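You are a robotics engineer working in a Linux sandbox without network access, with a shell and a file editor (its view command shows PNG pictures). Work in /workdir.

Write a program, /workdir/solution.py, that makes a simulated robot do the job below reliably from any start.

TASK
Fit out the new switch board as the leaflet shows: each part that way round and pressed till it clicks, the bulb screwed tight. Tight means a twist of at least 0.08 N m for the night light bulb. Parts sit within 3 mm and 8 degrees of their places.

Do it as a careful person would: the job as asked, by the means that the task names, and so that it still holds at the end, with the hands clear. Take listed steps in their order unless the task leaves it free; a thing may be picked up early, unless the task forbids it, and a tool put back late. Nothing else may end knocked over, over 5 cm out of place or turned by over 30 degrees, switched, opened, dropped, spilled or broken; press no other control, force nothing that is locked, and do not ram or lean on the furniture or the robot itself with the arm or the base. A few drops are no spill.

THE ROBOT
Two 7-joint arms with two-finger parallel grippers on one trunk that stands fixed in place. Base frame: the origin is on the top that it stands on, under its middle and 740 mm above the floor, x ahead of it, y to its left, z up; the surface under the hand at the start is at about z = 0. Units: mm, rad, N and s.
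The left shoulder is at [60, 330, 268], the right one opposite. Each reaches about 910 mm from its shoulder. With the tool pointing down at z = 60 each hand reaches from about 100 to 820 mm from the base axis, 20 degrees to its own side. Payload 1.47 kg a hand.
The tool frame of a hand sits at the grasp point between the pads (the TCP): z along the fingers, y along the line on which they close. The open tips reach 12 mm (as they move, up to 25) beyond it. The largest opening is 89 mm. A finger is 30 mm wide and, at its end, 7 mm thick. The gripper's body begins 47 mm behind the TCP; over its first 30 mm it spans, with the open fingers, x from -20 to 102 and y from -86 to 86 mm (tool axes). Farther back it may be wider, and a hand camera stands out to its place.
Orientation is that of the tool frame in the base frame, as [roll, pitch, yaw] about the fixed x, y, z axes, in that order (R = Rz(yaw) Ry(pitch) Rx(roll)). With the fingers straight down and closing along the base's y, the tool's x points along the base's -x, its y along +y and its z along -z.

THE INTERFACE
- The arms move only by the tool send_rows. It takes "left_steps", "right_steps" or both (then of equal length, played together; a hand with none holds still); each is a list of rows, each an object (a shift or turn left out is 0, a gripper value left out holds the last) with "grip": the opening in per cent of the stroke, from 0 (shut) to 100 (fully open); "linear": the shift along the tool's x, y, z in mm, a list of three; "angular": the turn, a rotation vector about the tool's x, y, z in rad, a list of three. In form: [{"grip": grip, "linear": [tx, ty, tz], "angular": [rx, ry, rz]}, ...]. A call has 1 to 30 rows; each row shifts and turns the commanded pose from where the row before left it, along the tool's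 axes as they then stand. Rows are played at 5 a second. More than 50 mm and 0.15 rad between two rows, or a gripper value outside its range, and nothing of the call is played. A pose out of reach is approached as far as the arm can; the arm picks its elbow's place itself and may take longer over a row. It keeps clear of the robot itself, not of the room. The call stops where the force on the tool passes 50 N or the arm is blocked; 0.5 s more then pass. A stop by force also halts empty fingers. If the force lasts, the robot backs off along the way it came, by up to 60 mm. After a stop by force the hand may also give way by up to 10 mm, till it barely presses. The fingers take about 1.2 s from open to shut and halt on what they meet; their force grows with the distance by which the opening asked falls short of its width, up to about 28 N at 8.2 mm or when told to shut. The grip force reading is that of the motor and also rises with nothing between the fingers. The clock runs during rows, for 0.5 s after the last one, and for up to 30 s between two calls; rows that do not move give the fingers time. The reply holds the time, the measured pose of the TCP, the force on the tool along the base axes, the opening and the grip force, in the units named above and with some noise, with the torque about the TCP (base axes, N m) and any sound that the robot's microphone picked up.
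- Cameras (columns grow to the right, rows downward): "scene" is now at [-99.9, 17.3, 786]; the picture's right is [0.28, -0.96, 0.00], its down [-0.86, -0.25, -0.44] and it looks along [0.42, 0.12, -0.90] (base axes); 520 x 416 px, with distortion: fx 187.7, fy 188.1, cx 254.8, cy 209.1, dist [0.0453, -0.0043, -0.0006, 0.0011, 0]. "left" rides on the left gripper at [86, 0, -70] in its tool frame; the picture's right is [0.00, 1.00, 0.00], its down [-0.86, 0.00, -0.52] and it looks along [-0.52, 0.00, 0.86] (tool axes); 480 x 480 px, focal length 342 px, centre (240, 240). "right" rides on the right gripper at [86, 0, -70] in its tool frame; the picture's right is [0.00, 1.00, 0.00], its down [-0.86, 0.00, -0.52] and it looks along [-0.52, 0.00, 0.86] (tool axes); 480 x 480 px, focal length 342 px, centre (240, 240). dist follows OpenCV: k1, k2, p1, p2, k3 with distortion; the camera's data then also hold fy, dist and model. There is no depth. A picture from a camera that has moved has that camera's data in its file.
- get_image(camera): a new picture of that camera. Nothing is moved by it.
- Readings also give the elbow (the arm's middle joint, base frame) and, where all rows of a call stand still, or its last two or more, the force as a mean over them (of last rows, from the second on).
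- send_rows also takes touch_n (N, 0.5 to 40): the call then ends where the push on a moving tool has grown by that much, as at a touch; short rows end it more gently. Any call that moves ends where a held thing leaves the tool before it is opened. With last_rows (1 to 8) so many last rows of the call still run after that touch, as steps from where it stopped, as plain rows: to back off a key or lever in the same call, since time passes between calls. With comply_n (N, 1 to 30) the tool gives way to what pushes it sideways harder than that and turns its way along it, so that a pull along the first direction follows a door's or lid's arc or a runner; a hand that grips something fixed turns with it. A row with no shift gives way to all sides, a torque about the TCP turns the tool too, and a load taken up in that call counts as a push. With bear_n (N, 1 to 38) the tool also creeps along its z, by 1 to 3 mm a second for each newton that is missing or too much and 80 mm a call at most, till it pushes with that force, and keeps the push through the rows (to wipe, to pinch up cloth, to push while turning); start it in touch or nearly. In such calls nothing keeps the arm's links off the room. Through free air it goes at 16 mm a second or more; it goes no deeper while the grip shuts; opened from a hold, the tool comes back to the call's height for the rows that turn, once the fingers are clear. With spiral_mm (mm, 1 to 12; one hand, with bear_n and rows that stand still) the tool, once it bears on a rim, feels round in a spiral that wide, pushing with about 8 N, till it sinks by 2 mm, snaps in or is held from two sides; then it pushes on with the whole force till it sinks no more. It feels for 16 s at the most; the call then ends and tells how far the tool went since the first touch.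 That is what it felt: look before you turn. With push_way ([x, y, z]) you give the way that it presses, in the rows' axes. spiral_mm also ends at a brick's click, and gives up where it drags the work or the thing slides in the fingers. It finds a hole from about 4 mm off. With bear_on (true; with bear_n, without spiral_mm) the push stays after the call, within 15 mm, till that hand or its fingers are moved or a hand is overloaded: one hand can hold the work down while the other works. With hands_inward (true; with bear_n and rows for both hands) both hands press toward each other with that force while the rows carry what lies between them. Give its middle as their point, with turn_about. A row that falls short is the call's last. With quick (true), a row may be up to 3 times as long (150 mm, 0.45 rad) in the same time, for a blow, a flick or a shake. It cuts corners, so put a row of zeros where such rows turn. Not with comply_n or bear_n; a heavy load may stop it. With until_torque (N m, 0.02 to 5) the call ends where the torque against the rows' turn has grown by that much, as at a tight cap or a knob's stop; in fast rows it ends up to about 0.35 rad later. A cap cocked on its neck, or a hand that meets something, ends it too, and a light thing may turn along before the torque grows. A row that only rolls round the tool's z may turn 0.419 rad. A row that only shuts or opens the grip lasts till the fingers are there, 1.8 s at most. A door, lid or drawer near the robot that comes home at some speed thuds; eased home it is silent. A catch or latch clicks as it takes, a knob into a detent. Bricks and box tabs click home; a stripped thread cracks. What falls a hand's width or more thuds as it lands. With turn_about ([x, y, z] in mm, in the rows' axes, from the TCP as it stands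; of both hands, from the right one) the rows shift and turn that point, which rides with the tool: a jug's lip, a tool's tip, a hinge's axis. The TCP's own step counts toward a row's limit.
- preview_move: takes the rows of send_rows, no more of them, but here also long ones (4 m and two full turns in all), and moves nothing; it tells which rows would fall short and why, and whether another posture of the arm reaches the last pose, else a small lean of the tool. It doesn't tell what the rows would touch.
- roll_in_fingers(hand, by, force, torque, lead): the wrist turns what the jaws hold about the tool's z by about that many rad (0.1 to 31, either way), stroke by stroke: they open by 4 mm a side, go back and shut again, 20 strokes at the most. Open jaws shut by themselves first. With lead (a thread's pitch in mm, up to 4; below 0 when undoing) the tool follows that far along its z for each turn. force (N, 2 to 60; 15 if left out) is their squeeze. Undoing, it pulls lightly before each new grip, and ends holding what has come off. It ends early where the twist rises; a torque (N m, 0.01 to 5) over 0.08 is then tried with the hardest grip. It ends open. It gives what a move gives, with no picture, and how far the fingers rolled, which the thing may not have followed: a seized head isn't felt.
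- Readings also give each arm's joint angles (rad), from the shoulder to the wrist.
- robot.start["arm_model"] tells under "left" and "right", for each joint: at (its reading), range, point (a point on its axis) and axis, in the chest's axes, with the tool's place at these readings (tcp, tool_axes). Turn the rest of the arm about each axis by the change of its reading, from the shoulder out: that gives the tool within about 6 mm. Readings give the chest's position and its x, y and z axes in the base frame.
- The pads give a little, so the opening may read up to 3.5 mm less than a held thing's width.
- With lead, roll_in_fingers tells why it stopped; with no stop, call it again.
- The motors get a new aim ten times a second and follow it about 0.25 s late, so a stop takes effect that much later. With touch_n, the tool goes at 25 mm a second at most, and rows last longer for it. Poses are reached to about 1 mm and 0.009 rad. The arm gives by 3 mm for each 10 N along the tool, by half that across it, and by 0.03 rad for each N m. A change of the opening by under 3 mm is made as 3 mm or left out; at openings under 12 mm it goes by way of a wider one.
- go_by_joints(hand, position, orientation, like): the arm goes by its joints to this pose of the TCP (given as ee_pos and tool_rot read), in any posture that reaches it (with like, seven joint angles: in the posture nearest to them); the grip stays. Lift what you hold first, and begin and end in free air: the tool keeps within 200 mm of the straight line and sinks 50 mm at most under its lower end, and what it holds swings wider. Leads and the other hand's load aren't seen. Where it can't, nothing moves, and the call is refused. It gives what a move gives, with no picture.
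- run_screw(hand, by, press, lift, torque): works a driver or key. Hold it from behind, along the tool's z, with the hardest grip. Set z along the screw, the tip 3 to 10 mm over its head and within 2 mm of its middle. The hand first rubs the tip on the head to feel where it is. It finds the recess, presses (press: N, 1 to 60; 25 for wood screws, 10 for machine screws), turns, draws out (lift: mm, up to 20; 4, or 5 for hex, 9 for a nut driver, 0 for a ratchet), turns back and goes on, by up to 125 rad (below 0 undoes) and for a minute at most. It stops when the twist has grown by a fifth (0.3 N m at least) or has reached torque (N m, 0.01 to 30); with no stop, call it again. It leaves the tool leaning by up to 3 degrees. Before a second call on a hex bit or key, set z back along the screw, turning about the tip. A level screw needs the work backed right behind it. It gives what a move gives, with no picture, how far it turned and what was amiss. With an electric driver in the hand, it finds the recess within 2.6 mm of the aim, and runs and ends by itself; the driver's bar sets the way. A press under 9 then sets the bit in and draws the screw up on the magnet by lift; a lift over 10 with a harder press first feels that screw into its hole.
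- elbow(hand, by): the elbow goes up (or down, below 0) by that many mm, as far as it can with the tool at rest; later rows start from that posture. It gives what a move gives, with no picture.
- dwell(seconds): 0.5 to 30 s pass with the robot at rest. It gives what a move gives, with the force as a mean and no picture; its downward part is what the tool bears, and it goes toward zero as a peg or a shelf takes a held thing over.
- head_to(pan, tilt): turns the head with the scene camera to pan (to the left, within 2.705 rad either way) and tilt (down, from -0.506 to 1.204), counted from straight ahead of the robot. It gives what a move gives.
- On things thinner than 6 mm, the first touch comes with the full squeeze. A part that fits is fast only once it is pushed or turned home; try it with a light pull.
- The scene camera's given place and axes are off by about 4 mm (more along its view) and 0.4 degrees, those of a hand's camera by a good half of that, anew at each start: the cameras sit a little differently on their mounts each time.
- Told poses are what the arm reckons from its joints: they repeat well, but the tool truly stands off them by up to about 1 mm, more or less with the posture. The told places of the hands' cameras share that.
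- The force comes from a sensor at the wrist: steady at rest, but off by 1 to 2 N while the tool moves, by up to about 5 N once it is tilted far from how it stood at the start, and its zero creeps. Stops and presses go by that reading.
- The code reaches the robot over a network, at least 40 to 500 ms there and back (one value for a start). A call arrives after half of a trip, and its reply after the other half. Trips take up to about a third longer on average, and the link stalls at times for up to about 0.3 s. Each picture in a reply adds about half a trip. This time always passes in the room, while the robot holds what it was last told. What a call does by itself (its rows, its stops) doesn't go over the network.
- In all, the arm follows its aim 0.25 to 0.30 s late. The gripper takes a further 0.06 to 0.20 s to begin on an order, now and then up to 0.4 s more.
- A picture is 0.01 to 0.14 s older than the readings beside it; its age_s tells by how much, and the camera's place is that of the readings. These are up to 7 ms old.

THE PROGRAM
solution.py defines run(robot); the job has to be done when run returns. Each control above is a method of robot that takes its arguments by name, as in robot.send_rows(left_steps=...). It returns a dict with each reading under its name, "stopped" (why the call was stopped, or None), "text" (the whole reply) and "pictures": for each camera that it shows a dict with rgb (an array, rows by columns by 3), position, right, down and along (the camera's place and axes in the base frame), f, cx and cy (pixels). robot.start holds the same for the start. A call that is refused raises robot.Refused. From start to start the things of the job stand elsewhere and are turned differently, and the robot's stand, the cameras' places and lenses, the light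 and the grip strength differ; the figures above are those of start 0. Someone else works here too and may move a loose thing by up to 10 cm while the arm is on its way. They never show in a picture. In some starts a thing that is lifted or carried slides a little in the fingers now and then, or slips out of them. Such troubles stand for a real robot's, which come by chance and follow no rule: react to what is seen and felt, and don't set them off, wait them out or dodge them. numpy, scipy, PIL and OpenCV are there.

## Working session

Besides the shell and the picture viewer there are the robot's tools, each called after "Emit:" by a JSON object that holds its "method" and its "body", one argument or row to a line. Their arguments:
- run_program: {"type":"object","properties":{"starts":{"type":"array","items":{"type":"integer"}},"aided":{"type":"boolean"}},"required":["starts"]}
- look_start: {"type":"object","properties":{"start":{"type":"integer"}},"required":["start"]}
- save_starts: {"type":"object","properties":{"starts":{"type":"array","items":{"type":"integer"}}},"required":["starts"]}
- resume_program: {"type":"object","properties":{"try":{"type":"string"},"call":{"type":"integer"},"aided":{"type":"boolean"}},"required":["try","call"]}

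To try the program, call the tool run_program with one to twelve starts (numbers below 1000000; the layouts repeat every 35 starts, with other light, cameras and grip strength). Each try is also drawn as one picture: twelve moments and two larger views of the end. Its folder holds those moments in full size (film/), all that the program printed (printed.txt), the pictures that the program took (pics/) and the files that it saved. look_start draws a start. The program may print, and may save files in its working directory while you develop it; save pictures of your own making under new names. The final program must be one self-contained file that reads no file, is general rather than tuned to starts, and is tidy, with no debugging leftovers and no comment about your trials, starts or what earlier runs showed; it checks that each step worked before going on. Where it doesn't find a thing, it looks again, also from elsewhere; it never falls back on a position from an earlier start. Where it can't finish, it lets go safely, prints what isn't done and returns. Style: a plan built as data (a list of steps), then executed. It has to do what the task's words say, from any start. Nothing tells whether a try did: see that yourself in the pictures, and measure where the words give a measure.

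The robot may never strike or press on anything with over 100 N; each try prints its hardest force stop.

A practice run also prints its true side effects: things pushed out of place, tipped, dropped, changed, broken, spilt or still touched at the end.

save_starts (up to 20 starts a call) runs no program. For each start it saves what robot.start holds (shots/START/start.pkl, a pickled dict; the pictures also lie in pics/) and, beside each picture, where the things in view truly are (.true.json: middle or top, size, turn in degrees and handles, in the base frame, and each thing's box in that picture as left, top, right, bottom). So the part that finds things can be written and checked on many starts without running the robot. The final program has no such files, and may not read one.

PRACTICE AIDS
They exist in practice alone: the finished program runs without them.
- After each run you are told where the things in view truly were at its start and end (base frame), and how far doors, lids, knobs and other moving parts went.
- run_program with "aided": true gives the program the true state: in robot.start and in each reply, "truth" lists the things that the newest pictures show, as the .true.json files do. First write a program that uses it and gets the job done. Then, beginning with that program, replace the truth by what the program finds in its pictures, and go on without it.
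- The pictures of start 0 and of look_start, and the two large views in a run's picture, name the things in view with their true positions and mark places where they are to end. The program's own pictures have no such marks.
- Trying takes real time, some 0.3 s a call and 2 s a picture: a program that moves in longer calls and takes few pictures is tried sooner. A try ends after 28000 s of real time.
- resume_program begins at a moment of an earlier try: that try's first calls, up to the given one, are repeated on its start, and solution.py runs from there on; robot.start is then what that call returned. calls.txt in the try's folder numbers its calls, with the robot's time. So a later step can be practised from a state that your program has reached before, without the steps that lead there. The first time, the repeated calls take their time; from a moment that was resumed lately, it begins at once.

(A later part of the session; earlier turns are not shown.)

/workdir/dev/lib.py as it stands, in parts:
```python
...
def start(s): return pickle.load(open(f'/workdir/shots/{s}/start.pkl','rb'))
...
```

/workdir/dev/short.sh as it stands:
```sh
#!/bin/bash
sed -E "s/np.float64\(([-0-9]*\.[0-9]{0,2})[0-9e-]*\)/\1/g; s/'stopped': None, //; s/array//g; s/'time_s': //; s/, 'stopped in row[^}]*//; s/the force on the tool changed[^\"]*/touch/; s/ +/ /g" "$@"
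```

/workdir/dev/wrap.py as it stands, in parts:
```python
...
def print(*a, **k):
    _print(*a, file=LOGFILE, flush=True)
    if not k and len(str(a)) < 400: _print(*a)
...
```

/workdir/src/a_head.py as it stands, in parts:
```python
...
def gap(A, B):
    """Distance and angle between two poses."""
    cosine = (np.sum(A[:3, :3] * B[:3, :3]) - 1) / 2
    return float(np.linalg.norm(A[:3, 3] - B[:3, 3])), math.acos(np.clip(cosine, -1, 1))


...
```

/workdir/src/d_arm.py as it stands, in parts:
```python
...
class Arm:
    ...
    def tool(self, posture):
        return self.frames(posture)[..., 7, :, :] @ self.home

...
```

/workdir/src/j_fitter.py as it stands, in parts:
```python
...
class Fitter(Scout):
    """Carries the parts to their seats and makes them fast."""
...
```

View /workdir/runs/014_start0/film.png

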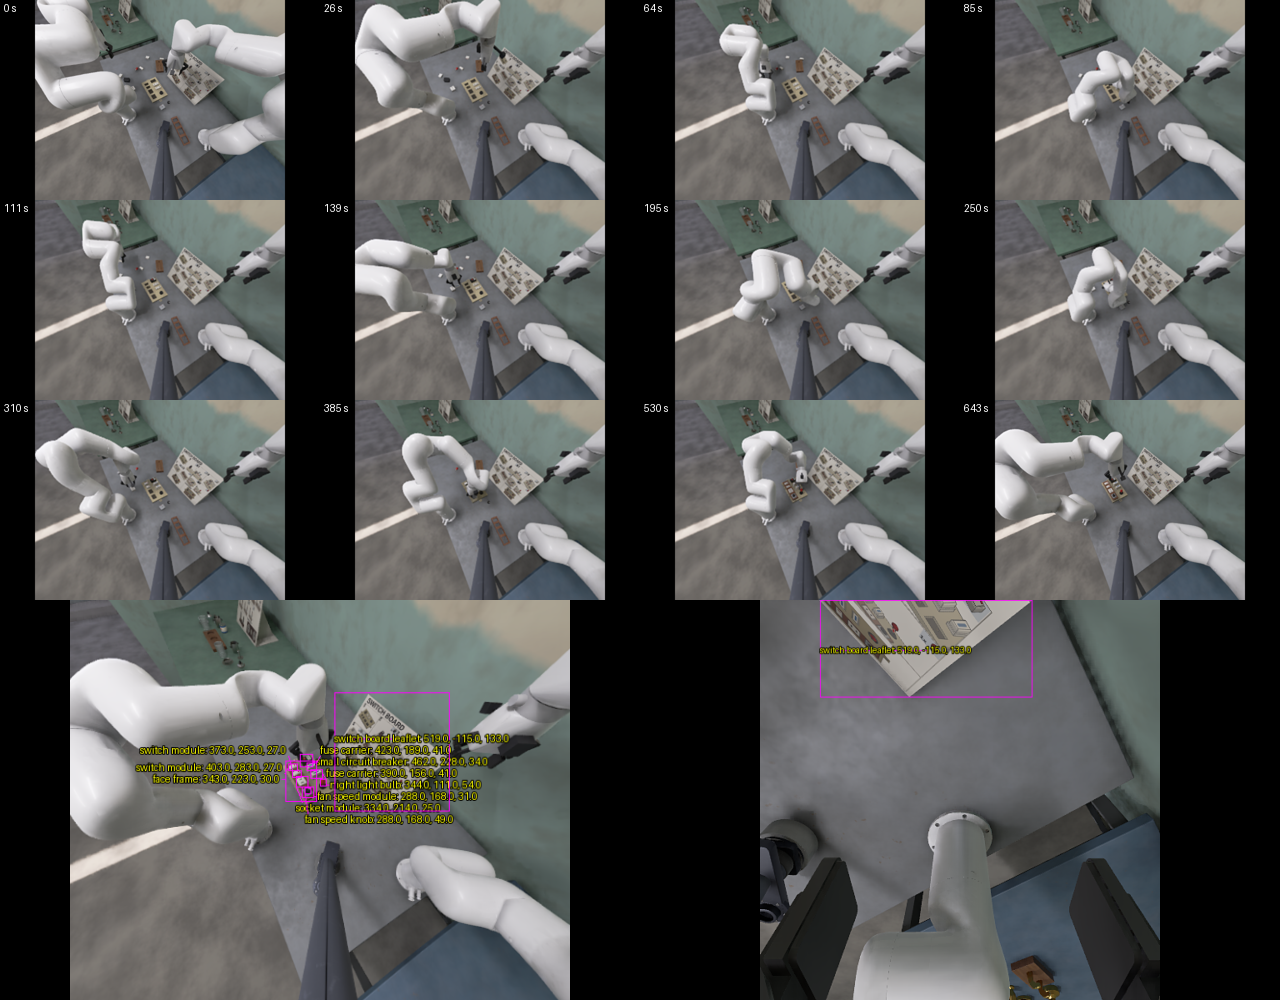

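```bash
cd /workdir && grep -h REFUSED runs/014_start[014]/log.txt | dev/short.sh | awk '{print $2,$3,$4,$5,$6}' | sort | uniq -c; grep -h -A1 REFUSED runs/014_start[1]/log.txt | grep -v '^--' | dev/short.sh | cut -c1-150 | sed 's/REFUSED it found no way there; n/R/; s/F \[.*//' | head -70; grep -m3 -i "refus" runs/014_start1/calls.txt | cut -c1-600
```

```text
    192 it found no way there;
 R [0.56, 0.66, -0.44, 2.2, 0.41, -0.5, 0.15] [0.9, 0.37, -0.15, 2.15, 2.26, -0.82, 2.23]
 R [0.56, 0.66, -0.44, 2.2, 0.41, -0.5, 0.15] [0.73, 0.52, -0.3, 2.18, 1.33, -0.66, 1.19]
 R [0.56, 0.66, -0.44, 2.2, 0.41, -0.5, 0.15] [0.8, 0.46, -0.24, 2.17, 1.7, -0.72, 1.6]
 #28 t55 l go_b [666.1 308.1 141. ] 
 R [0.65, 0.57, -0.34, 2.18, 0.98, -0.6, 0.76] [0.9, 0.37, -0.15, 2.15, 2.26, -0.82, 2.23]
 #29 t58 l go_b [583.6 279.6 146.7] 
 R [0.53, -0.1, -0.13, 2.62, 0.59, 0.49, -0.7] [1.07, 0.53, -0.04, 2.19, 2.1, -1.06, -0.47]
 #57 t102 l go_b [518.1 112.8 116.4] 
 R [-0.37, 0.22, 0.63, 2.86, 0.73, -0.78, -0.23] [-0.29, -0.35, 0.48, 2.68, 0.49, 0.62, -1.38]
 #93 t159 l go_b [481.1 297.2 99. ] 
 R [-0.65, -0.26, 0.02, 2.81, 0.92, 0.88, 0.8] [0.41, -0.12, 0.15, 2.72, 2.13, -0.46, -0.37]
 #129 t215 l go_b [443.1 369.5 101. ] 
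 R [-0.14, -0.19, 0.1, 2.76, 1.53, 0.21, 0.21] [0.41, -0.12, 0.15, 2.72, 2.13, -0.46, -0.37]
 #130 t217 l go_b [429.5 341. 101.5] 
 R [-1.32, -0.5, 1.35, 2.79, 2.28, 0.16, 1.52] [0.42, 0.11, 0.61, 2.72, 2.13, -0.88, 0.11]
 #155 t256 l go_b [367.9 333.6 98.6] 
 R [2.43, -0.53, -1.52, 2.43, 2.43, -0.88, -0.93] [1.88, -0.35, -0.75, 3.16, 0.52, -0.77, 0.12]
 #220 t360 l go_b [387.3 151.2 144.1] 
 R [2.06, -0.38, -1.04, 2.79, 1.5, -0.76, -0.41] [1.88, -0.35, -0.75, 3.16, 0.52, -0.77, 0.12]
 #221 t361 l go_b [365.4 94.3 160.8] 
 R [1.95, -0.36, -0.87, 2.97, 1.02, -0.75, -0.14] [1.88, -0.35, -0.75, 3.16, 0.52, -0.77, 0.12]
 #222 t362 l go_b [331.7 63.7 161.2] 
 R [1.92, -0.35, -0.82, 3.06, 0.76, -0.77, 0.0] [1.88, -0.35, -0.75, 3.16, 0.52, -0.77, 0.12]
 #223 t364 l go_b [308.4 50. 159.4] 
 R [1.87, -0.34, -0.75, 3.11, 0.63, -0.76, 0.08] [1.88, -0.35, -0.75, 3.16, 0.52, -0.77, 0.12]
 R [1.87, -0.34, -0.75, 3.11, 0.63, -0.76, 0.08] [1.87, -0.35, -0.75, 3.14, 0.57, -0.77, 0.1]
 R [1.87, -0.34, -0.75, 3.11, 0.63, -0.76, 0.08] [1.87, -0.35, -0.75, 3.14, 0.55, -0.77, 0.11]
 #224 t365 l go_b [301.1 46.6 158.7] 
 R [1.8, -0.33, -0.68, 3.13, 0.58, -0.75, 0.12] [1.88, -0.35, -0.75, 3.16, 0.52, -0.77, 0.12]
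 R [1.8, -0.33, -0.68, 3.13, 0.58, -0.75, 0.12] [1.84, -0.34, -0.72, 3.14, 0.55, -0.76, 0.12]
 R [1.8, -0.33, -0.68, 3.13, 0.58, -0.75, 0.12] [1.85, -0.35, -0.73, 3.15, 0.54, -0.77, 0.12]
 R [1.8, -0.33, -0.68, 3.13, 0.58, -0.75, 0.12] [1.82, -0.34, -0.7, 3.14, 0.56, -0.76, 0.12]
 R [1.8, -0.33, -0.68, 3.13, 0.58, -0.75, 0.12] [1.81, -0.33, -0.69, 3.13, 0.57, -0.75, 0.12]
 #225 t366 l send 1 [301. 46.4 158.8] 
 R [1.8, -0.33, -0.68, 3.13, 0.58, -0.75, 0.12] [1.88, -0.35, -0.75, 3.16, 0.52, -0.77, 0.12]
 R [1.8, -0.33, -0.68, 3.13, 0.58, -0.75, 0.12] [1.84, -0.34, -0.72, 3.14, 0.55, -0.76, 0.12]
 R [1.8, -0.33, -0.68, 3.13, 0.58, -0.75, 0.12] [1.85, -0.35, -0.73, 3.15, 0.54, -0.77, 0.12]
 R [1.8, -0.33, -0.68, 3.13, 0.58, -0.75, 0.12] [1.83, -0.34, -0.7, 3.14, 0.56, -0.76, 0.12]
 R [1.8, -0.33, -0.68, 3.13, 0.58, -0.75, 0.12] [1.82, -0.33, -0.69, 3.13, 0.57, -0.75, 0.12]
 #226 t368 l send 1 [301. 46.4 158.8] 
 R [1.8, -0.33, -0.68, 3.13, 0.58, -0.75, 0.12] [1.88, -0.35, -0.75, 3.16, 0.52, -0.77, 0.12]
 R [1.8, -0.33, -0.68, 3.13, 0.58, -0.75, 0.12] [1.84, -0.34, -0.72, 3.14, 0.55, -0.76, 0.12]
 R [1.8, -0.33, -0.68, 3.13, 0.58, -0.75, 0.12] [1.85, -0.35, -0.73, 3.15, 0.54, -0.77, 0.12]
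 R [1.8, -0.33, -0.68, 3.13, 0.58, -0.75, 0.12] [1.83, -0.34, -0.7, 3.14, 0.56, -0.76, 0.12]
 R [1.8, -0.33, -0.68, 3.13, 0.58, -0.75, 0.12] [1.82, -0.33, -0.69, 3.13, 0.57, -0.75, 0.12]
 #227 t369 l send 1 [301. 46.4 158.8] 
 R [1.8, -0.33, -0.68, 3.13, 0.58, -0.75, 0.12] [1.88, -0.35, -0.75, 3.16, 0.52, -0.77, 0.12]
 R [1.8, -0.33, -0.68, 3.13, 0.58, -0.75, 0.12] [1.84, -0.34, -0.72, 3.14, 0.55, -0.76, 0.12]
 R [1.8, -0.33, -0.68, 3.13, 0.58, -0.75, 0.12] [1.85, -0.35, -0.73, 3.15, 0.54, -0.77, 0.12]
 R [1.8, -0.33, -0.68, 3.13, 0.58, -0.75, 0.12] [1.83, -0.34, -0.7, 3.14, 0.56, -0.76, 0.12]
 R [1.8, -0.33, -0.68, 3.13, 0.58, -0.75, 0.12] [1.82, -0.33, -0.69, 3.13, 0.57, -0.75, 0.12]
 #228 t371 l send 1 [301. 46.4 158.8] 
 R [1.8, -0.33, -0.68, 3.13, 0.58, -0.75, 0.12] [1.88, -0.35, -0.75, 3.16, 0.52, -0.77, 0.12]
 R [1.8, -0.33, -0.68, 3.13, 0.58, -0.75, 0.12] [1.84, -0.34, -0.72, 3.14, 0.55, -0.76, 0.12]
 R [1.8, -0.33, -0.68, 3.13, 0.58, -0.75, 0.12] [1.85, -0.35, -0.73, 3.15, 0.54, -0.77, 0.12]
 R [1.8, -0.33, -0.68, 3.13, 0.58, -0.75, 0.12] [1.83, -0.34, -0.7, 3.14, 0.56, -0.76, 0.12]
 R [1.8, -0.33, -0.68, 3.13, 0.58, -0.75, 0.12] [1.82, -0.33, -0.69, 3.13, 0.57, -0.75, 0.12]
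 #229 t372 l send 1 [301. 46.4 158.8] 
 R [1.8, -0.33, -0.68, 3.13, 0.58, -0.75, 0.12] [1.88, -0.35, -0.75, 3.16, 0.52, -0.77, 0.12]
 R [1.8, -0.33, -0.68, 3.13, 0.58, -0.75, 0.12] [1.84, -0.34, -0.72, 3.14, 0.55, -0.76, 0.12]
 R [1.8, -0.33, -0.68, 3.13, 0.58, -0.75, 0.12] [1.85, -0.35, -0.73, 3.15, 0.54, -0.77, 0.12]
 R [1.8, -0.33, -0.68, 3.13, 0.58, -0.75, 0.12] [1.83, -0.34, -0.7, 3.14, 0.56, -0.76, 0.12]
 R [1.8, -0.33, -0.68, 3.13, 0.58, -0.75, 0.12] [1.82, -0.33, -0.69, 3.13, 0.57, -0.75, 0.12]
 #230 t374 l send 1 [301. 46.4 158.8] 
 R [1.8, -0.33, -0.68, 3.13, 0.58, -0.75, 0.12] [1.88, -0.35, -0.75, 3.16, 0.52, -0.77, 0.12]
 R [1.8, -0.33, -0.68, 3.13, 0.58, -0.75, 0.12] [1.84, -0.34, -0.72, 3.14, 0.55, -0.76, 0.12]
 R [1.8, -0.33, -0.68, 3.13, 0.58, -0.75, 0.12] [1.85, -0.35, -0.73, 3.15, 0.54, -0.77, 0.12]
 R [1.8, -0.33, -0.68, 3.13, 0.58, -0.75, 0.12] [1.83, -0.34, -0.7, 3.14, 0.56, -0.76, 0.12]
 R [1.8, -0.33, -0.68, 3.13, 0.58, -0.75, 0.12] [1.82, -0.33, -0.69, 3.13, 0.57, -0.75, 0.12]
 #231 t376 l send 1 [301. 46.4 158.8] 
```

```bash
cd /workdir/dev && cat > t24.py <<'E'
from lib import *
import re,ast
st=start(0); print(np.array(st['arm_model']['left']['range']).T)
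f=Fitter(type('F',(),dict(start=st))()); arm=f.hand.arm
for d in sys.argv[1:]:
  seen=set()
  for l in open(d+'/log.txt'):
    if 'REFUSED' in l:
        a,b=[np.array(ast.literal_eval(x)) for x in re.findall(r'\[[^\]]*\]',l)]
        if max(b[3],a[3])>3.12 or tuple(b) in seen: continue
        seen.add(tuple(b))
        P=arm.tool(np.linspace(a,b,30))[:,:3,3]; L=np.linspace(P[0],P[-1],30)
        print(d[-2:],a,b,'dmax %.1f dev %.0f sink %.0f rise %.0f zmin %.0f ang %.0f'%(abs(a-b).max(),np.linalg.norm(P-L,axis=1).max(),L[:,2].min()-P[:,2].min(),P[:,2].max()-L[:,2].max(),P[:,2].min(),np.degrees(gap(arm.tool(a),arm.tool(b))[1])))
E
python3 t24.py ../runs/014_start* | ./short.sh
```

```text
[[-3.05 -2.02 -3.05 -0.05 -3.05 -1.66 -3.05]
 [ 3.05 2.06 3.05 3.16 3.05 3.11 3.05]]
t0 [-0.56 0.67 -0.38 2.09 -1.19 -0.89 0.6 ] [-0.07 -0.4 -0.09 2.75 0.13 1. 0.62] dmax 1.9 dev 137 sink 0 rise 15 zmin 92 ang 81
t0 [-0.08 0.64 0.04 1.82 0.56 0.02 2.53] [ 0.62 0.26 0.1 2.62 1.58 -0.8 0.24] dmax 2.3 dev 75 sink 7 rise 0 zmin 93 ang 120
t0 [-0.08 0.64 0.04 1.82 0.56 0.02 2.53] [ 0.27 0.45 0.07 2.22 1.07 -0.39 1.39] dmax 1.1 dev 21 sink 0 rise 0 zmin 94 ang 55
t0 [-0.08 0.64 0.04 1.82 0.56 0.02 2.53] [ 0.41 0.37 0.08 2.38 1.27 -0.55 0.93] dmax 1.6 dev 40 sink 0 rise 0 zmin 94 ang 80
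t0 [ 0.13 0.52 0.06 2.07 0.84 -0.22 1.87] [ 0.38 0.39 0.08 2.34 1.21 -0.51 1.06] dmax 0.8 dev 10 sink 0 rise 0 zmin 94 ang 42
t0 [ 0.13 0.52 0.06 2.07 0.84 -0.22 1.87] [ 0.47 0.34 0.08 2.45 1.36 -0.62 0.73] dmax 1.1 dev 18 sink 2 rise 0 zmin 93 ang 60
t0 [-0.24 -0.65 -0.19 3.08 0.66 0.66 0.3 ] [ 0.81 -0.44 -0.04 2.97 2.13 -0.43 -0.4 ] dmax 1.5 dev 74 sink 0 rise 18 zmin 100 ang 28
t0 [ 1.47 -0.44 -1.46 2.47 2.53 -0.83 1.31] [ 0.55 -0.82 -1.09 3.06 0.12 0.56 1.26] dmax 2.4 dev 152 sink 20 rise 19 zmin 83 ang 134
t0 [ 1.17 -1.5 -1.88 3.09 -1.3 0.7 -0.71] [ 1.77 -0.61 -0.68 2.9 2. -0.56 -0.95] dmax 3.3 dev 122 sink 0 rise 69 zmin 113 ang 94
t0 [ 1.92 -0.7 -0.72 2.98 1.38 -0.63 0.56] [ 1.91 -0.78 -0.66 3.07 1.19 -0.67 0.8 ] dmax 0.2 dev 1 sink 0 rise 0 zmin 165 ang 8
t0 [ 1.92 -0.7 -0.72 2.98 1.38 -0.63 0.56] [ 1.91 -0.81 -0.63 3.11 1.11 -0.68 0.89] dmax 0.3 dev 2 sink 0 rise 0 zmin 165 ang 12
t0 [ 1.92 -0.7 -0.72 2.98 1.38 -0.63 0.56] [ 1.91 -0.74 -0.68 3.03 1.26 -0.65 0.7 ] dmax 0.1 dev 0 sink 0 rise 0 zmin 165 ang 5
t0 [ 1.84 -0.68 -0.63 3.02 1.3 -0.59 0.67] [ 1.88 -0.77 -0.61 3.09 1.15 -0.64 0.85] dmax 0.2 dev 1 sink 0 rise 0 zmin 171 ang 7
t0 [ 1.84 -0.68 -0.63 3.02 1.3 -0.59 0.67] [ 1.89 -0.8 -0.61 3.12 1.09 -0.67 0.93] dmax 0.3 dev 1 sink 0 rise 0 zmin 171 ang 10
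t0 [ 1.84 -0.68 -0.63 3.02 1.3 -0.59 0.67] [ 1.86 -0.73 -0.62 3.06 1.21 -0.62 0.78] dmax 0.1 dev 0 sink 0 rise 0 zmin 171 ang 4
t0 [ 1.84 -0.68 -0.63 3.02 1.3 -0.59 0.67] [ 1.85 -0.71 -0.63 3.04 1.26 -0.61 0.72] dmax 0.0 dev 0 sink 0 rise 0 zmin 171 ang 2
t0 [ 2.44 -1.25 -1. 3.05 1.15 -1.23 0.59] [ 2.18 -1.05 -0.8 3.1 1.07 -0.96 0.81] dmax 0.3 dev 6 sink 0 rise 0 zmin 204 ang 7
t0 [ 2.44 -1.25 -1. 3.05 1.15 -1.23 0.59] [ 2.29 -1.13 -0.88 3.08 1.1 -1.07 0.72] dmax 0.2 dev 2 sink 0 rise 0 zmin 204 ang 5
t0 [ 2.44 -1.25 -1. 3.05 1.15 -1.23 0.59] [ 2.37 -1.19 -0.94 3.06 1.12 -1.15 0.65] dmax 0.1 dev 0 sink 0 rise 0 zmin 204 ang 3
t0 [ 2.47 -1.34 -0.96 3.05 1.09 -1.3 0.59] [ 2.19 -1.1 -0.78 3.11 1.04 -1. 0.81] dmax 0.3 dev 7 sink 0 rise 1 zmin 236 ang 4
t0 [ 2.47 -1.34 -0.96 3.05 1.09 -1.3 0.59] [ 2.31 -1.2 -0.85 3.08 1.06 -1.12 0.72] dmax 0.2 dev 2 sink 0 rise 0 zmin 236 ang 4
t0 [ 2.47 -1.34 -0.96 3.05 1.09 -1.3 0.59] [ 2.39 -1.27 -0.9 3.07 1.08 -1.21 0.65] dmax 0.1 dev 1 sink 0 rise 0 zmin 236 ang 2
t0 [ 2.49 -1.39 -0.93 3.06 1.06 -1.33 0.57] [ 2.2 -1.12 -0.76 3.11 1.03 -1.01 0.81] dmax 0.3 dev 8 sink 0 rise 3 zmin 254 ang 2
t0 [ 2.49 -1.39 -0.93 3.06 1.06 -1.33 0.57] [ 2.32 -1.23 -0.83 3.09 1.04 -1.14 0.71] dmax 0.2 dev 3 sink 0 rise 0 zmin 254 ang 3
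t0 [ 2.49 -1.39 -0.93 3.06 1.06 -1.33 0.57] [ 2.4 -1.31 -0.88 3.07 1.05 -1.23 0.64] dmax 0.1 dev 1 sink 0 rise 0 zmin 254 ang 2
t0 [ 2.48 -1.39 -0.91 3.06 1.04 -1.32 0.58] [ 2.2 -1.12 -0.75 3.11 1.02 -1.01 0.81] dmax 0.3 dev 8 sink 0 rise 5 zmin 265 ang 1
t0 [ 2.48 -1.39 -0.91 3.06 1.04 -1.32 0.58] [ 2.31 -1.23 -0.81 3.09 1.03 -1.13 0.72] dmax 0.2 dev 3 sink 0 rise 0 zmin 265 ang 2
t0 [ 2.48 -1.39 -0.91 3.06 1.04 -1.32 0.58] [ 2.4 -1.31 -0.86 3.07 1.03 -1.23 0.65] dmax 0.1 dev 1 sink 0 rise 0 zmin 265 ang 2
t0 [ 2.48 -1.39 -0.89 3.06 1.04 -1.31 0.57] [ 2.2 -1.12 -0.74 3.11 1.02 -1. 0.8 ] dmax 0.3 dev 8 sink 0 rise 7 zmin 272 ang 1
t0 [ 2.48 -1.39 -0.89 3.06 1.04 -1.31 0.57] [ 2.31 -1.23 -0.8 3.09 1.03 -1.13 0.71] dmax 0.2 dev 3 sink 0 rise 0 zmin 272 ang 1
t0 [ 2.48 -1.39 -0.89 3.06 1.04 -1.31 0.57] [ 2.39 -1.31 -0.85 3.07 1.03 -1.22 0.64] dmax 0.1 dev 1 sink 0 rise 0 zmin 272 ang 1
t0 [ 2.49 -1.39 -0.89 3.06 1.04 -1.32 0.56] [ 2.2 -1.12 -0.74 3.11 1.02 -1.01 0.8 ] dmax 0.3 dev 8 sink 0 rise 7 zmin 272 ang 0
t0 [ 2.49 -1.39 -0.89 3.06 1.04 -1.32 0.56] [ 2.32 -1.23 -0.8 3.09 1.03 -1.13 0.7 ] dmax 0.2 dev 3 sink 0 rise 0 zmin 272 ang 1
t0 [ 2.49 -1.39 -0.89 3.06 1.04 -1.32 0.56] [ 2.41 -1.31 -0.84 3.07 1.03 -1.23 0.63] dmax 0.1 dev 1 sink 0 rise 0 zmin 272 ang 2
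t0 [ 2.5 -1.38 -0.88 3.06 1.03 -1.32 0.57] [ 2.21 -1.12 -0.74 3.11 1.01 -1.01 0.8 ] dmax 0.3 dev 7 sink 0 rise 6 zmin 275 ang 1
t0 [ 2.5 -1.38 -0.88 3.06 1.03 -1.32 0.57] [ 2.32 -1.23 -0.8 3.09 1.02 -1.14 0.71] dmax 0.2 dev 2 sink 0 rise 1 zmin 278 ang 1
t0 [ 2.5 -1.38 -0.88 3.06 1.03 -1.32 0.57] [ 2.41 -1.3 -0.84 3.07 1.03 -1.23 0.64] dmax 0.1 dev 1 sink 0 rise 0 zmin 278 ang 1
t0 [ 2.5 -1.38 -0.88 3.06 1.04 -1.33 0.57] [ 2.21 -1.12 -0.74 3.11 1.02 -1.01 0.8 ] dmax 0.3 dev 7 sink 0 rise 6 zmin 273 ang 1
t0 [ 2.5 -1.38 -0.88 3.06 1.04 -1.33 0.57] [ 2.32 -1.22 -0.8 3.09 1.02 -1.14 0.71] dmax 0.2 dev 3 sink 0 rise 1 zmin 276 ang 1
t1 [ 0.56 0.66 -0.44 2.2 0.41 -0.5 0.15] [ 0.9 0.37 -0.15 2.15 2.26 -0.82 2.23] dmax 2.1 dev 76 sink 0 rise 29 zmin 89 ang 159
t1 [ 0.56 0.66 -0.44 2.2 0.41 -0.5 0.15] [ 0.73 0.52 -0.3 2.18 1.33 -0.66 1.19] dmax 1.0 dev 21 sink 0 rise 0 zmin 89 ang 103
t1 [ 0.56 0.66 -0.44 2.2 0.41 -0.5 0.15] [ 0.8 0.46 -0.24 2.17 1.7 -0.72 1.6 ] dmax 1.5 dev 40 sink 0 rise 6 zmin 89 ang 143
t1 [ 0.53 -0.1 -0.13 2.62 0.59 0.49 -0.7 ] [ 1.07 0.53 -0.04 2.19 2.1 -1.06 -0.47] dmax 1.6 dev 116 sink 0 rise 1 zmin 102 ang 93
t1 [-0.37 0.22 0.63 2.86 0.73 -0.78 -0.23] [-0.29 -0.35 0.48 2.68 0.49 0.62 -1.38] dmax 1.4 dev 36 sink 2 rise 0 zmin 90 ang 89
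t1 [-0.65 -0.26 0.02 2.81 0.92 0.88 0.8 ] [ 0.41 -0.12 0.15 2.72 2.13 -0.46 -0.37] dmax 1.3 dev 80 sink 0 rise 0 zmin 96 ang 70
t1 [-1.32 -0.5 1.35 2.79 2.28 0.16 1.52] [ 0.42 0.11 0.61 2.72 2.13 -0.88 0.11] dmax 1.7 dev 36 sink 0 rise 0 zmin 94 ang 136
t4 [-0.17 0.41 0.35 1.86 0.19 1.31 0.61] [-0.62 -0.34 0.47 2.89 -1.41 -0.01 1.24] dmax 1.6 dev 123 sink 0 rise 15 zmin 101 ang 70
t4 [-0.6 -0.34 0.46 2.89 -1.4 0. 1.23] [-1.3 0.74 0.18 2.09 -2.39 -1.18 0.35] dmax 1.2 dev 87 sink 0 rise 10 zmin 91 ang 72
t4 [-0.6 -0.34 0.46 2.89 -1.4 0. 1.23] [-0.95 0.2 0.32 2.49 -1.89 -0.59 0.79] dmax 0.6 dev 24 sink 0 rise 0 zmin 102 ang 39
t4 [-0.6 -0.34 0.46 2.89 -1.4 0. 1.23] [-1.09 0.42 0.26 2.33 -2.09 -0.82 0.62] dmax 0.8 dev 46 sink 0 rise 6 zmin 102 ang 52
t4 [ 0.06 0.52 -0.01 1.94 -1.08 1.11 2.35] [ 0.74 -0.33 -0.29 2.82 -1.15 0.79 -0.99] dmax 3.3 dev 41 sink 0 rise 21 zmin 86 ang 149
t4 [ 0.11 -0.57 -0.04 2.98 0.45 0.73 -0.56] [ 0.94 -0.56 0.08 3.06 2.11 -0.29 -0.91] dmax 1.7 dev 84 sink 0 rise 28 zmin 101 ang 39
t4 [ 0.92 -0.56 0.1 3.06 2.13 -0.29 -0.92] [ 1.16 0.38 -0.07 2.53 2.04 -0.98 -0.27] dmax 0.9 dev 10 sink 1 rise 0 zmin 104 ang 51
t4 [ 0.92 -1.09 -0.66 3.02 1.24 0.52 0.16] [ 0.72 -1.19 -0.65 3.09 1.01 0.75 0.13] dmax 0.2 dev 3 sink 0 rise 3 zmin 291 ang 13
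t4 [ 0.92 -1.09 -0.66 3.02 1.24 0.52 0.16] [ 0.65 -1.23 -0.65 3.12 0.92 0.84 0.12] dmax 0.3 dev 6 sink 0 rise 2 zmin 284 ang 18
t4 [ 0.92 -1.09 -0.66 3.02 1.24 0.52 0.16] [ 0.8 -1.15 -0.65 3.06 1.1 0.66 0.14] dmax 0.1 dev 1 sink 0 rise 0 zmin 292 ang 8
t4 [ 0.84 -1.11 -0.64 3.04 1.18 0.61 0.14] [ 0.69 -1.2 -0.64 3.1 0.98 0.79 0.12] dmax 0.2 dev 2 sink 0 rise 0 zmin 288 ang 11
t4 [ 0.84 -1.11 -0.64 3.04 1.18 0.61 0.14] [ 0.63 -1.24 -0.64 3.12 0.9 0.87 0.11] dmax 0.3 dev 4 sink 0 rise 1 zmin 285 ang 16
t4 [ 0.84 -1.11 -0.64 3.04 1.18 0.61 0.14] [ 0.75 -1.16 -0.64 3.07 1.06 0.72 0.13] dmax 0.1 dev 1 sink 0 rise 1 zmin 294 ang 7
t4 [ 0.78 -1.13 -0.62 3.05 1.14 0.68 0.13] [ 0.65 -1.21 -0.63 3.11 0.96 0.83 0.11] dmax 0.2 dev 1 sink 0 rise 0 zmin 286 ang 9
t4 [ 0.78 -1.13 -0.62 3.05 1.14 0.68 0.13] [ 0.7 -1.18 -0.63 3.09 1.03 0.77 0.12] dmax 0.1 dev 0 sink 0 rise 0 zmin 291 ang 5
t4 [ 0.78 -1.13 -0.62 3.05 1.14 0.68 0.13] [ 0.74 -1.15 -0.62 3.07 1.09 0.73 0.13] dmax 0.0 dev 0 sink 0 rise 0 zmin 294 ang 2
t4 [-0.16 -1.02 0.01 3.08 1.3 1.56 -0.21] [ 0.19 -1.15 -0.32 3.12 1.04 1.27 -0.05] dmax 0.3 dev 2 sink 0 rise 0 zmin 269 ang 3
t4 [-0.16 -1.02 0.01 3.08 1.3 1.56 -0.21] [ 0.05 -1.1 -0.19 3.1 1.14 1.39 -0.12] dmax 0.2 dev 1 sink 0 rise 0 zmin 273 ang 3
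t4 [-0.16 -1.02 0.01 3.08 1.3 1.56 -0.21] [-0.05 -1.06 -0.09 3.09 1.22 1.47 -0.16] dmax 0.1 dev 0 sink 0 rise 0 zmin 274 ang 2
t4 [-0.29 -1.08 0.08 3.08 1.25 1.67 -0.21] [ 0.12 -1.18 -0.28 3.12 1.02 1.32 -0.06] dmax 0.4 dev 2 sink 0 rise 0 zmin 268 ang 2
t4 [-0.29 -1.08 0.08 3.08 1.25 1.67 -0.21] [-0.05 -1.14 -0.14 3.11 1.11 1.46 -0.12] dmax 0.2 dev 1 sink 0 rise 0 zmin 266 ang 2
t4 [-0.29 -1.08 0.08 3.08 1.25 1.67 -0.21] [-0.17 -1.11 -0.03 3.09 1.18 1.57 -0.16] dmax 0.1 dev 0 sink 0 rise 0 zmin 269 ang 1
t4 [-0.31 -1.13 0.06 3.09 1.22 1.68 -0.2 ] [-0.06 -1.18 -0.15 3.11 1.09 1.47 -0.11] dmax 0.2 dev 1 sink 0 rise 0 zmin 270 ang 1
t4 [-0.31 -1.13 0.06 3.09 1.22 1.68 -0.2 ] [-0.18 -1.15 -0.04 3.1 1.15 1.57 -0.16] dmax 0.1 dev 0 sink 0 rise 0 zmin 267 ang 1
t4 [-0.35 -1.16 0.08 3.09 1.21 1.72 -0.21] [-0.09 -1.2 -0.14 3.11 1.08 1.49 -0.12] dmax 0.3 dev 1 sink 0 rise 0 zmin 270 ang 2
t4 [-0.35 -1.16 0.08 3.09 1.21 1.72 -0.21] [-0.22 -1.18 -0.03 3.1 1.14 1.61 -0.16] dmax 0.1 dev 0 sink 0 rise 0 zmin 270 ang 1
t4 [-0.36 -1.18 0.06 3.09 1.19 1.72 -0.21] [-0.09 -1.22 -0.15 3.11 1.07 1.5 -0.12] dmax 0.3 dev 1 sink 0 rise 0 zmin 272 ang 1
t4 [-0.36 -1.18 0.06 3.09 1.19 1.72 -0.21] [-0.22 -1.2 -0.04 3.1 1.13 1.61 -0.16] dmax 0.1 dev 0 sink 0 rise 0 zmin 272 ang 1
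t4 [-0.39 -1.19 0.08 3.09 1.2 1.75 -0.22] [-0.12 -1.22 -0.14 3.11 1.07 1.52 -0.13] dmax 0.3 dev 1 sink 0 rise 0 zmin 273 ang 1
t4 [-0.39 -1.19 0.08 3.09 1.2 1.75 -0.22] [-0.25 -1.21 -0.03 3.1 1.13 1.64 -0.17] dmax 0.1 dev 0 sink 0 rise 0 zmin 273 ang 1
t4 [-0.39 -1.2 0.07 3.09 1.19 1.76 -0.22] [-0.12 -1.23 -0.14 3.11 1.07 1.52 -0.13] dmax 0.3 dev 1 sink 0 rise 0 zmin 274 ang 1
t4 [-0.39 -1.2 0.07 3.09 1.19 1.76 -0.22] [-0.26 -1.22 -0.04 3.1 1.13 1.64 -0.18] dmax 0.1 dev 0 sink 0 rise 0 zmin 274 ang 1
t5 [-0.48 0.14 0.32 2.41 -1.35 0.54 -1.09] [-0.56 0.18 0.07 2.37 -2.12 -0.45 0.46] dmax 1.6 dev 43 sink 0 rise 0 zmin 95 ang 70
t5 [-0.44 0.25 0.44 2.24 0.52 1.41 -2.62] [ 0.09 -0.64 -0.11 3.08 1.09 0.7 -2.03] dmax 0.9 dev 9 sink 0 rise 1 zmin 117 ang 69
t5 [ 0.04 -0.6 -0.06 3.05 1.09 0.74 -2.06] [ 0.06 -0.62 -0.09 3.06 1.09 0.72 -2.04] dmax 0.0 dev 0 sink 0 rise 0 zmin 116 ang 2
t5 [ 0.04 -0.6 -0.06 3.05 1.09 0.74 -2.06] [ 0.07 -0.63 -0.1 3.07 1.09 0.71 -2.04] dmax 0.0 dev 0 sink 0 rise 0 zmin 116 ang 2
t5 [ 0.04 -0.61 -0.06 3.06 1.11 0.73 -2.06] [ 0.06 -0.63 -0.09 3.07 1.1 0.72 -2.05] dmax 0.0 dev 0 sink 0 rise 0 zmin 116 ang 1
t5 [ 0.04 -0.61 -0.06 3.06 1.11 0.73 -2.06] [ 0.07 -0.63 -0.1 3.07 1.1 0.71 -2.04] dmax 0.0 dev 0 sink 0 rise 0 zmin 116 ang 1
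t5 [ 0.04 -0.61 -0.06 3.06 1.11 0.73 -2.06] [ 0.05 -0.62 -0.08 3.06 1.1 0.72 -2.05] dmax 0.0 dev 0 sink 0 rise 0 zmin 116 ang 1
t5 [ 0.04 -0.61 -0.06 3.06 1.11 0.73 -2.05] [ 0.06 -0.63 -0.09 3.07 1.1 0.71 -2.04] dmax 0.0 dev 0 sink 0 rise 0 zmin 116 ang 1
t5 [ 0.04 -0.61 -0.06 3.06 1.11 0.73 -2.05] [ 0.07 -0.63 -0.1 3.08 1.1 0.71 -2.04] dmax 0.0 dev 0 sink 0 rise 0 zmin 114 ang 1
t5 [ 0.04 -0.61 -0.06 3.06 1.11 0.73 -2.05] [ 0.06 -0.62 -0.08 3.07 1.11 0.72 -2.05] dmax 0.0 dev 0 sink 0 rise 0 zmin 115 ang 0
t5 [ 0.04 -0.61 -0.06 3.06 1.11 0.73 -2.05] [ 0.05 -0.62 -0.07 3.06 1.11 0.72 -2.05] dmax 0.0 dev 0 sink 0 rise 0 zmin 116 ang 1
t5 [ 0.74 0.34 -0.82 2.36 1.31 0.09 1.72] [ 0.61 0.17 -0.11 2.46 2.15 -0.67 -0.02] dmax 1.7 dev 32 sink 1 rise 0 zmin 96 ang 77
t5 [ 0.74 0.34 -0.82 2.36 1.31 0.09 1.72] [ 0.67 0.26 -0.46 2.41 1.73 -0.29 0.85] dmax 0.9 dev 9 sink 0 rise 0 zmin 95 ang 36
t5 [ 0.74 0.34 -0.82 2.36 1.31 0.09 1.72] [ 0.65 0.22 -0.32 2.43 1.9 -0.44 0.5 ] dmax 1.2 dev 17 sink 1 rise 0 zmin 96 ang 52
t5 [ 1.34 -0.59 -0.44 3.04 1.12 -0.54 2.76] [ 1.38 -0.64 -0.45 3.1 1.17 -0.62 2.83] dmax 0.1 dev 0 sink 0 rise 0 zmin 183 ang 6
t5 [ 1.34 -0.59 -0.44 3.04 1.12 -0.54 2.76] [ 1.4 -0.66 -0.45 3.12 1.19 -0.65 2.85] dmax 0.1 dev 0 sink 0 rise 0 zmin 182 ang 7
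t5 [ 1.34 -0.59 -0.44 3.04 1.12 -0.54 2.76] [ 1.37 -0.62 -0.44 3.08 1.15 -0.59 2.8 ] dmax 0.0 dev 0 sink 0 rise 0 zmin 186 ang 3
t5 [ 1.34 -0.59 -0.44 3.04 1.12 -0.54 2.76] [ 1.35 -0.6 -0.44 3.06 1.13 -0.56 2.78] dmax 0.0 dev 0 sink 0 rise 0 zmin 188 ang 1
t5 [ 2.11 -1.17 -1.08 3.05 1.19 -1.33 2.5 ] [ 1.77 -0.93 -0.77 3.11 1.2 -1.01 2.7 ] dmax 0.3 dev 8 sink 0 rise 0 zmin 178 ang 6
t5 [ 2.11 -1.17 -1.08 3.05 1.19 -1.33 2.5 ] [ 1.9 -1.02 -0.89 3.08 1.2 -1.14 2.62] dmax 0.2 dev 3 sink 0 rise 0 zmin 178 ang 6
t5 [ 2.11 -1.17 -1.08 3.05 1.19 -1.33 2.5 ] [ 2.01 -1.1 -0.99 3.07 1.19 -1.23 2.56] dmax 0.1 dev 1 sink 0 rise 0 zmin 178 ang 3
t5 [ 2.13 -1.32 -1.04 3.05 1.15 -1.46 2.46] [ 1.78 -1. -0.75 3.1 1.18 -1.08 2.68] dmax 0.4 dev 10 sink 0 rise 1 zmin 206 ang 5
t5 [ 2.13 -1.32 -1.04 3.05 1.15 -1.46 2.46] [ 1.92 -1.13 -0.86 3.08 1.17 -1.23 2.59] dmax 0.2 dev 3 sink 0 rise 0 zmin 206 ang 5
t5 [ 2.13 -1.32 -1.04 3.05 1.15 -1.46 2.46] [ 2.02 -1.22 -0.95 3.06 1.16 -1.34 2.53] dmax 0.1 dev 1 sink 0 rise 0 zmin 206 ang 3
t5 [ 2.11 -1.34 -0.97 3.05 1.13 -1.47 2.46] [ 1.77 -1.01 -0.71 3.1 1.17 -1.08 2.68] dmax 0.4 dev 10 sink 0 rise 4 zmin 234 ang 3
t5 [ 2.11 -1.34 -0.97 3.05 1.13 -1.47 2.46] [ 1.9 -1.14 -0.82 3.08 1.16 -1.24 2.59] dmax 0.2 dev 4 sink 0 rise 0 zmin 234 ang 3
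t5 [ 2.11 -1.34 -0.97 3.05 1.13 -1.47 2.46] [ 2.01 -1.24 -0.89 3.07 1.14 -1.36 2.53] dmax 0.1 dev 1 sink 0 rise 0 zmin 234 ang 3
t5 [ 2.1 -1.34 -0.92 3.05 1.13 -1.47 2.46] [ 1.76 -1.01 -0.69 3.11 1.17 -1.08 2.67] dmax 0.4 dev 11 sink 0 rise 10 zmin 250 ang 2
t5 [ 2.1 -1.34 -0.92 3.05 1.13 -1.47 2.46] [ 1.9 -1.14 -0.78 3.08 1.15 -1.24 2.59] dmax 0.2 dev 4 sink 0 rise 0 zmin 251 ang 3
t5 [ 2.1 -1.34 -0.92 3.05 1.13 -1.47 2.46] [ 2. -1.24 -0.85 3.07 1.14 -1.35 2.52] dmax 0.1 dev 1 sink 0 rise 0 zmin 251 ang 2
t5 [ 2.11 -1.34 -0.91 3.05 1.12 -1.48 2.45] [ 1.77 -1.01 -0.68 3.11 1.17 -1.09 2.67] dmax 0.4 dev 11 sink 0 rise 9 zmin 254 ang 2
t5 [ 2.11 -1.34 -0.91 3.05 1.12 -1.48 2.45] [ 1.91 -1.14 -0.77 3.08 1.15 -1.25 2.58] dmax 0.2 dev 4 sink 0 rise 0 zmin 257 ang 2
t5 [ 2.11 -1.34 -0.91 3.05 1.12 -1.48 2.45] [ 2.01 -1.24 -0.84 3.07 1.13 -1.37 2.52] dmax 0.1 dev 1 sink 0 rise 0 zmin 257 ang 2
t5 [ 2.12 -1.33 -0.9 3.05 1.11 -1.49 2.46] [ 1.77 -1.01 -0.68 3.11 1.16 -1.09 2.67] dmax 0.4 dev 10 sink 0 rise 7 zmin 256 ang 2
t5 [ 2.12 -1.33 -0.9 3.05 1.11 -1.49 2.46] [ 1.91 -1.14 -0.77 3.09 1.14 -1.25 2.59] dmax 0.2 dev 4 sink 0 rise 2 zmin 264 ang 1
t5 [ 2.12 -1.33 -0.9 3.05 1.11 -1.49 2.46] [ 2.02 -1.23 -0.83 3.07 1.13 -1.37 2.52] dmax 0.1 dev 1 sink 0 rise 0 zmin 264 ang 1
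t5 [ 2.12 -1.32 -0.89 3.05 1.11 -1.48 2.45] [ 1.77 -1. -0.67 3.11 1.17 -1.09 2.67] dmax 0.4 dev 10 sink 0 rise 5 zmin 256 ang 2
t5 [ 2.12 -1.32 -0.89 3.05 1.11 -1.48 2.45] [ 1.91 -1.13 -0.76 3.08 1.14 -1.25 2.58] dmax 0.2 dev 3 sink 0 rise 1 zmin 267 ang 1
t5 [ 2.12 -1.32 -0.89 3.05 1.11 -1.48 2.45] [ 2.02 -1.23 -0.82 3.07 1.13 -1.37 2.52] dmax 0.1 dev 1 sink 0 rise 0 zmin 267 ang 1
t5 [ 2.1 -1.3 -0.88 3.06 1.11 -1.46 2.46] [ 1.76 -0.99 -0.67 3.11 1.17 -1.07 2.68] dmax 0.4 dev 9 sink 0 rise 4 zmin 253 ang 2
t5 [ 2.1 -1.3 -0.88 3.06 1.11 -1.46 2.46] [ 1.9 -1.12 -0.75 3.09 1.14 -1.23 2.59] dmax 0.2 dev 3 sink 0 rise 2 zmin 267 ang 1
t5 [ 2.1 -1.3 -0.88 3.06 1.11 -1.46 2.46] [ 2. -1.21 -0.82 3.07 1.13 -1.34 2.52] dmax 0.1 dev 1 sink 0 rise 0 zmin 267 ang 1
t5 [ 1.34 -0.6 -0.44 3.04 1.1 -0.53 2.76] [ 1.38 -0.64 -0.45 3.1 1.16 -0.61 2.83] dmax 0.1 dev 0 sink 0 rise 0 zmin 183 ang 6
t5 [ 1.34 -0.6 -0.44 3.04 1.1 -0.53 2.76] [ 1.4 -0.66 -0.45 3.12 1.18 -0.65 2.86] dmax 0.1 dev 0 sink 0 rise 0 zmin 183 ang 8
t5 [ 1.34 -0.6 -0.44 3.04 1.1 -0.53 2.76] [ 1.36 -0.62 -0.44 3.08 1.14 -0.58 2.8 ] dmax 0.0 dev 0 sink 0 rise 0 zmin 186 ang 4
t5 [ 1.34 -0.6 -0.44 3.04 1.1 -0.53 2.76] [ 1.35 -0.61 -0.44 3.06 1.12 -0.56 2.78] dmax 0.0 dev 0 sink 0 rise 0 zmin 191 ang 2
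t5 [ 2.16 -1.27 -1.12 3.05 1.17 -1.43 2.47] [ 1.79 -0.98 -0.79 3.1 1.19 -1.06 2.68] dmax 0.4 dev 9 sink 0 rise 0 zmin 175 ang 8
t5 [ 2.16 -1.27 -1.12 3.05 1.17 -1.43 2.47] [ 1.94 -1.1 -0.92 3.08 1.18 -1.21 2.6 ] dmax 0.2 dev 3 sink 0 rise 0 zmin 175 ang 7
t5 [ 2.16 -1.27 -1.12 3.05 1.17 -1.43 2.47] [ 2.05 -1.18 -1.02 3.06 1.18 -1.32 2.53] dmax 0.1 dev 1 sink 0 rise 0 zmin 175 ang 4
t5 [ 2.15 -1.37 -1.04 3.05 1.12 -1.52 2.46] [ 1.79 -1.03 -0.75 3.11 1.17 -1.11 2.68] dmax 0.4 dev 11 sink 0 rise 2 zmin 215 ang 5
t5 [ 2.15 -1.37 -1.04 3.05 1.12 -1.52 2.46] [ 1.93 -1.16 -0.87 3.08 1.15 -1.27 2.59] dmax 0.2 dev 4 sink 0 rise 0 zmin 215 ang 4
t5 [ 2.15 -1.37 -1.04 3.05 1.12 -1.52 2.46] [ 2.04 -1.27 -0.95 3.07 1.13 -1.39 2.52] dmax 0.1 dev 1 sink 0 rise 0 zmin 215 ang 3
t5 [ 2.16 -1.41 -0.98 3.05 1.1 -1.56 2.44] [ 1.79 -1.05 -0.72 3.1 1.16 -1.13 2.67] dmax 0.4 dev 12 sink 0 rise 5 zmin 240 ang 3
t5 [ 2.16 -1.41 -0.98 3.05 1.1 -1.56 2.44] [ 1.94 -1.19 -0.82 3.08 1.13 -1.3 2.57] dmax 0.3 dev 4 sink 0 rise 0 zmin 240 ang 4
t5 [ 2.16 -1.41 -0.98 3.05 1.1 -1.56 2.44] [ 2.05 -1.3 -0.9 3.06 1.12 -1.43 2.5 ] dmax 0.1 dev 1 sink 0 rise 0 zmin 240 ang 3
t5 [ 2.13 -1.39 -0.92 3.05 1.09 -1.53 2.45] [ 1.78 -1.04 -0.69 3.11 1.15 -1.11 2.67] dmax 0.4 dev 12 sink 0 rise 11 zmin 261 ang 3
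t5 [ 2.13 -1.39 -0.92 3.05 1.09 -1.53 2.45] [ 1.92 -1.18 -0.78 3.08 1.13 -1.28 2.58] dmax 0.2 dev 4 sink 0 rise 0 zmin 262 ang 2
t5 [ 2.13 -1.39 -0.92 3.05 1.09 -1.53 2.45] [ 2.03 -1.28 -0.85 3.07 1.11 -1.41 2.51] dmax 0.1 dev 1 sink 0 rise 0 zmin 262 ang 2
t5 [ 2.14 -1.37 -0.89 3.05 1.09 -1.53 2.44] [ 1.78 -1.03 -0.68 3.11 1.15 -1.11 2.67] dmax 0.4 dev 11 sink 0 rise 7 zmin 263 ang 2
t5 [ 2.14 -1.37 -0.89 3.05 1.09 -1.53 2.44] [ 1.93 -1.17 -0.76 3.08 1.13 -1.28 2.58] dmax 0.2 dev 4 sink 0 rise 1 zmin 273 ang 2
t5 [ 2.14 -1.37 -0.89 3.05 1.09 -1.53 2.44] [ 2.04 -1.27 -0.83 3.07 1.11 -1.4 2.51] dmax 0.1 dev 1 sink 0 rise 0 zmin 273 ang 1
t5 [ 2.13 -1.35 -0.88 3.06 1.09 -1.51 2.46] [ 1.78 -1.02 -0.67 3.11 1.15 -1.1 2.68] dmax 0.4 dev 10 sink 0 rise 6 zmin 264 ang 2
t5 [ 2.13 -1.35 -0.88 3.06 1.09 -1.51 2.46] [ 1.92 -1.15 -0.75 3.09 1.13 -1.26 2.59] dmax 0.2 dev 4 sink 0 rise 2 zmin 274 ang 1
t5 [ 2.13 -1.35 -0.88 3.06 1.09 -1.51 2.46] [ 2.03 -1.25 -0.81 3.07 1.11 -1.39 2.52] dmax 0.1 dev 1 sink 0 rise 0 zmin 274 ang 2
t5 [ 2.16 -1.36 -0.89 3.06 1.08 -1.53 2.44] [ 1.79 -1.02 -0.67 3.11 1.15 -1.11 2.67] dmax 0.4 dev 11 sink 0 rise 7 zmin 265 ang 2
t5 [ 2.16 -1.36 -0.89 3.06 1.08 -1.53 2.44] [ 1.94 -1.16 -0.76 3.09 1.12 -1.28 2.57] dmax 0.2 dev 4 sink 0 rise 1 zmin 274 ang 1
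t5 [ 2.16 -1.36 -0.89 3.06 1.08 -1.53 2.44] [ 2.05 -1.26 -0.82 3.07 1.1 -1.41 2.5 ] dmax 0.1 dev 1 sink 0 rise 0 zmin 274 ang 2
t5 [ 2.16 -1.36 -0.88 3.06 1.08 -1.53 2.43] [ 1.79 -1.02 -0.67 3.11 1.15 -1.11 2.66] dmax 0.4 dev 11 sink 0 rise 5 zmin 265 ang 2
t5 [ 2.16 -1.36 -0.88 3.06 1.08 -1.53 2.43] [ 1.94 -1.16 -0.75 3.09 1.12 -1.28 2.57] dmax 0.2 dev 4 sink 0 rise 2 zmin 277 ang 1
t5 [ 2.16 -1.36 -0.88 3.06 1.08 -1.53 2.43] [ 2.05 -1.26 -0.82 3.07 1.1 -1.4 2.5 ] dmax 0.1 dev 1 sink 0 rise 0 zmin 277 ang 1
```

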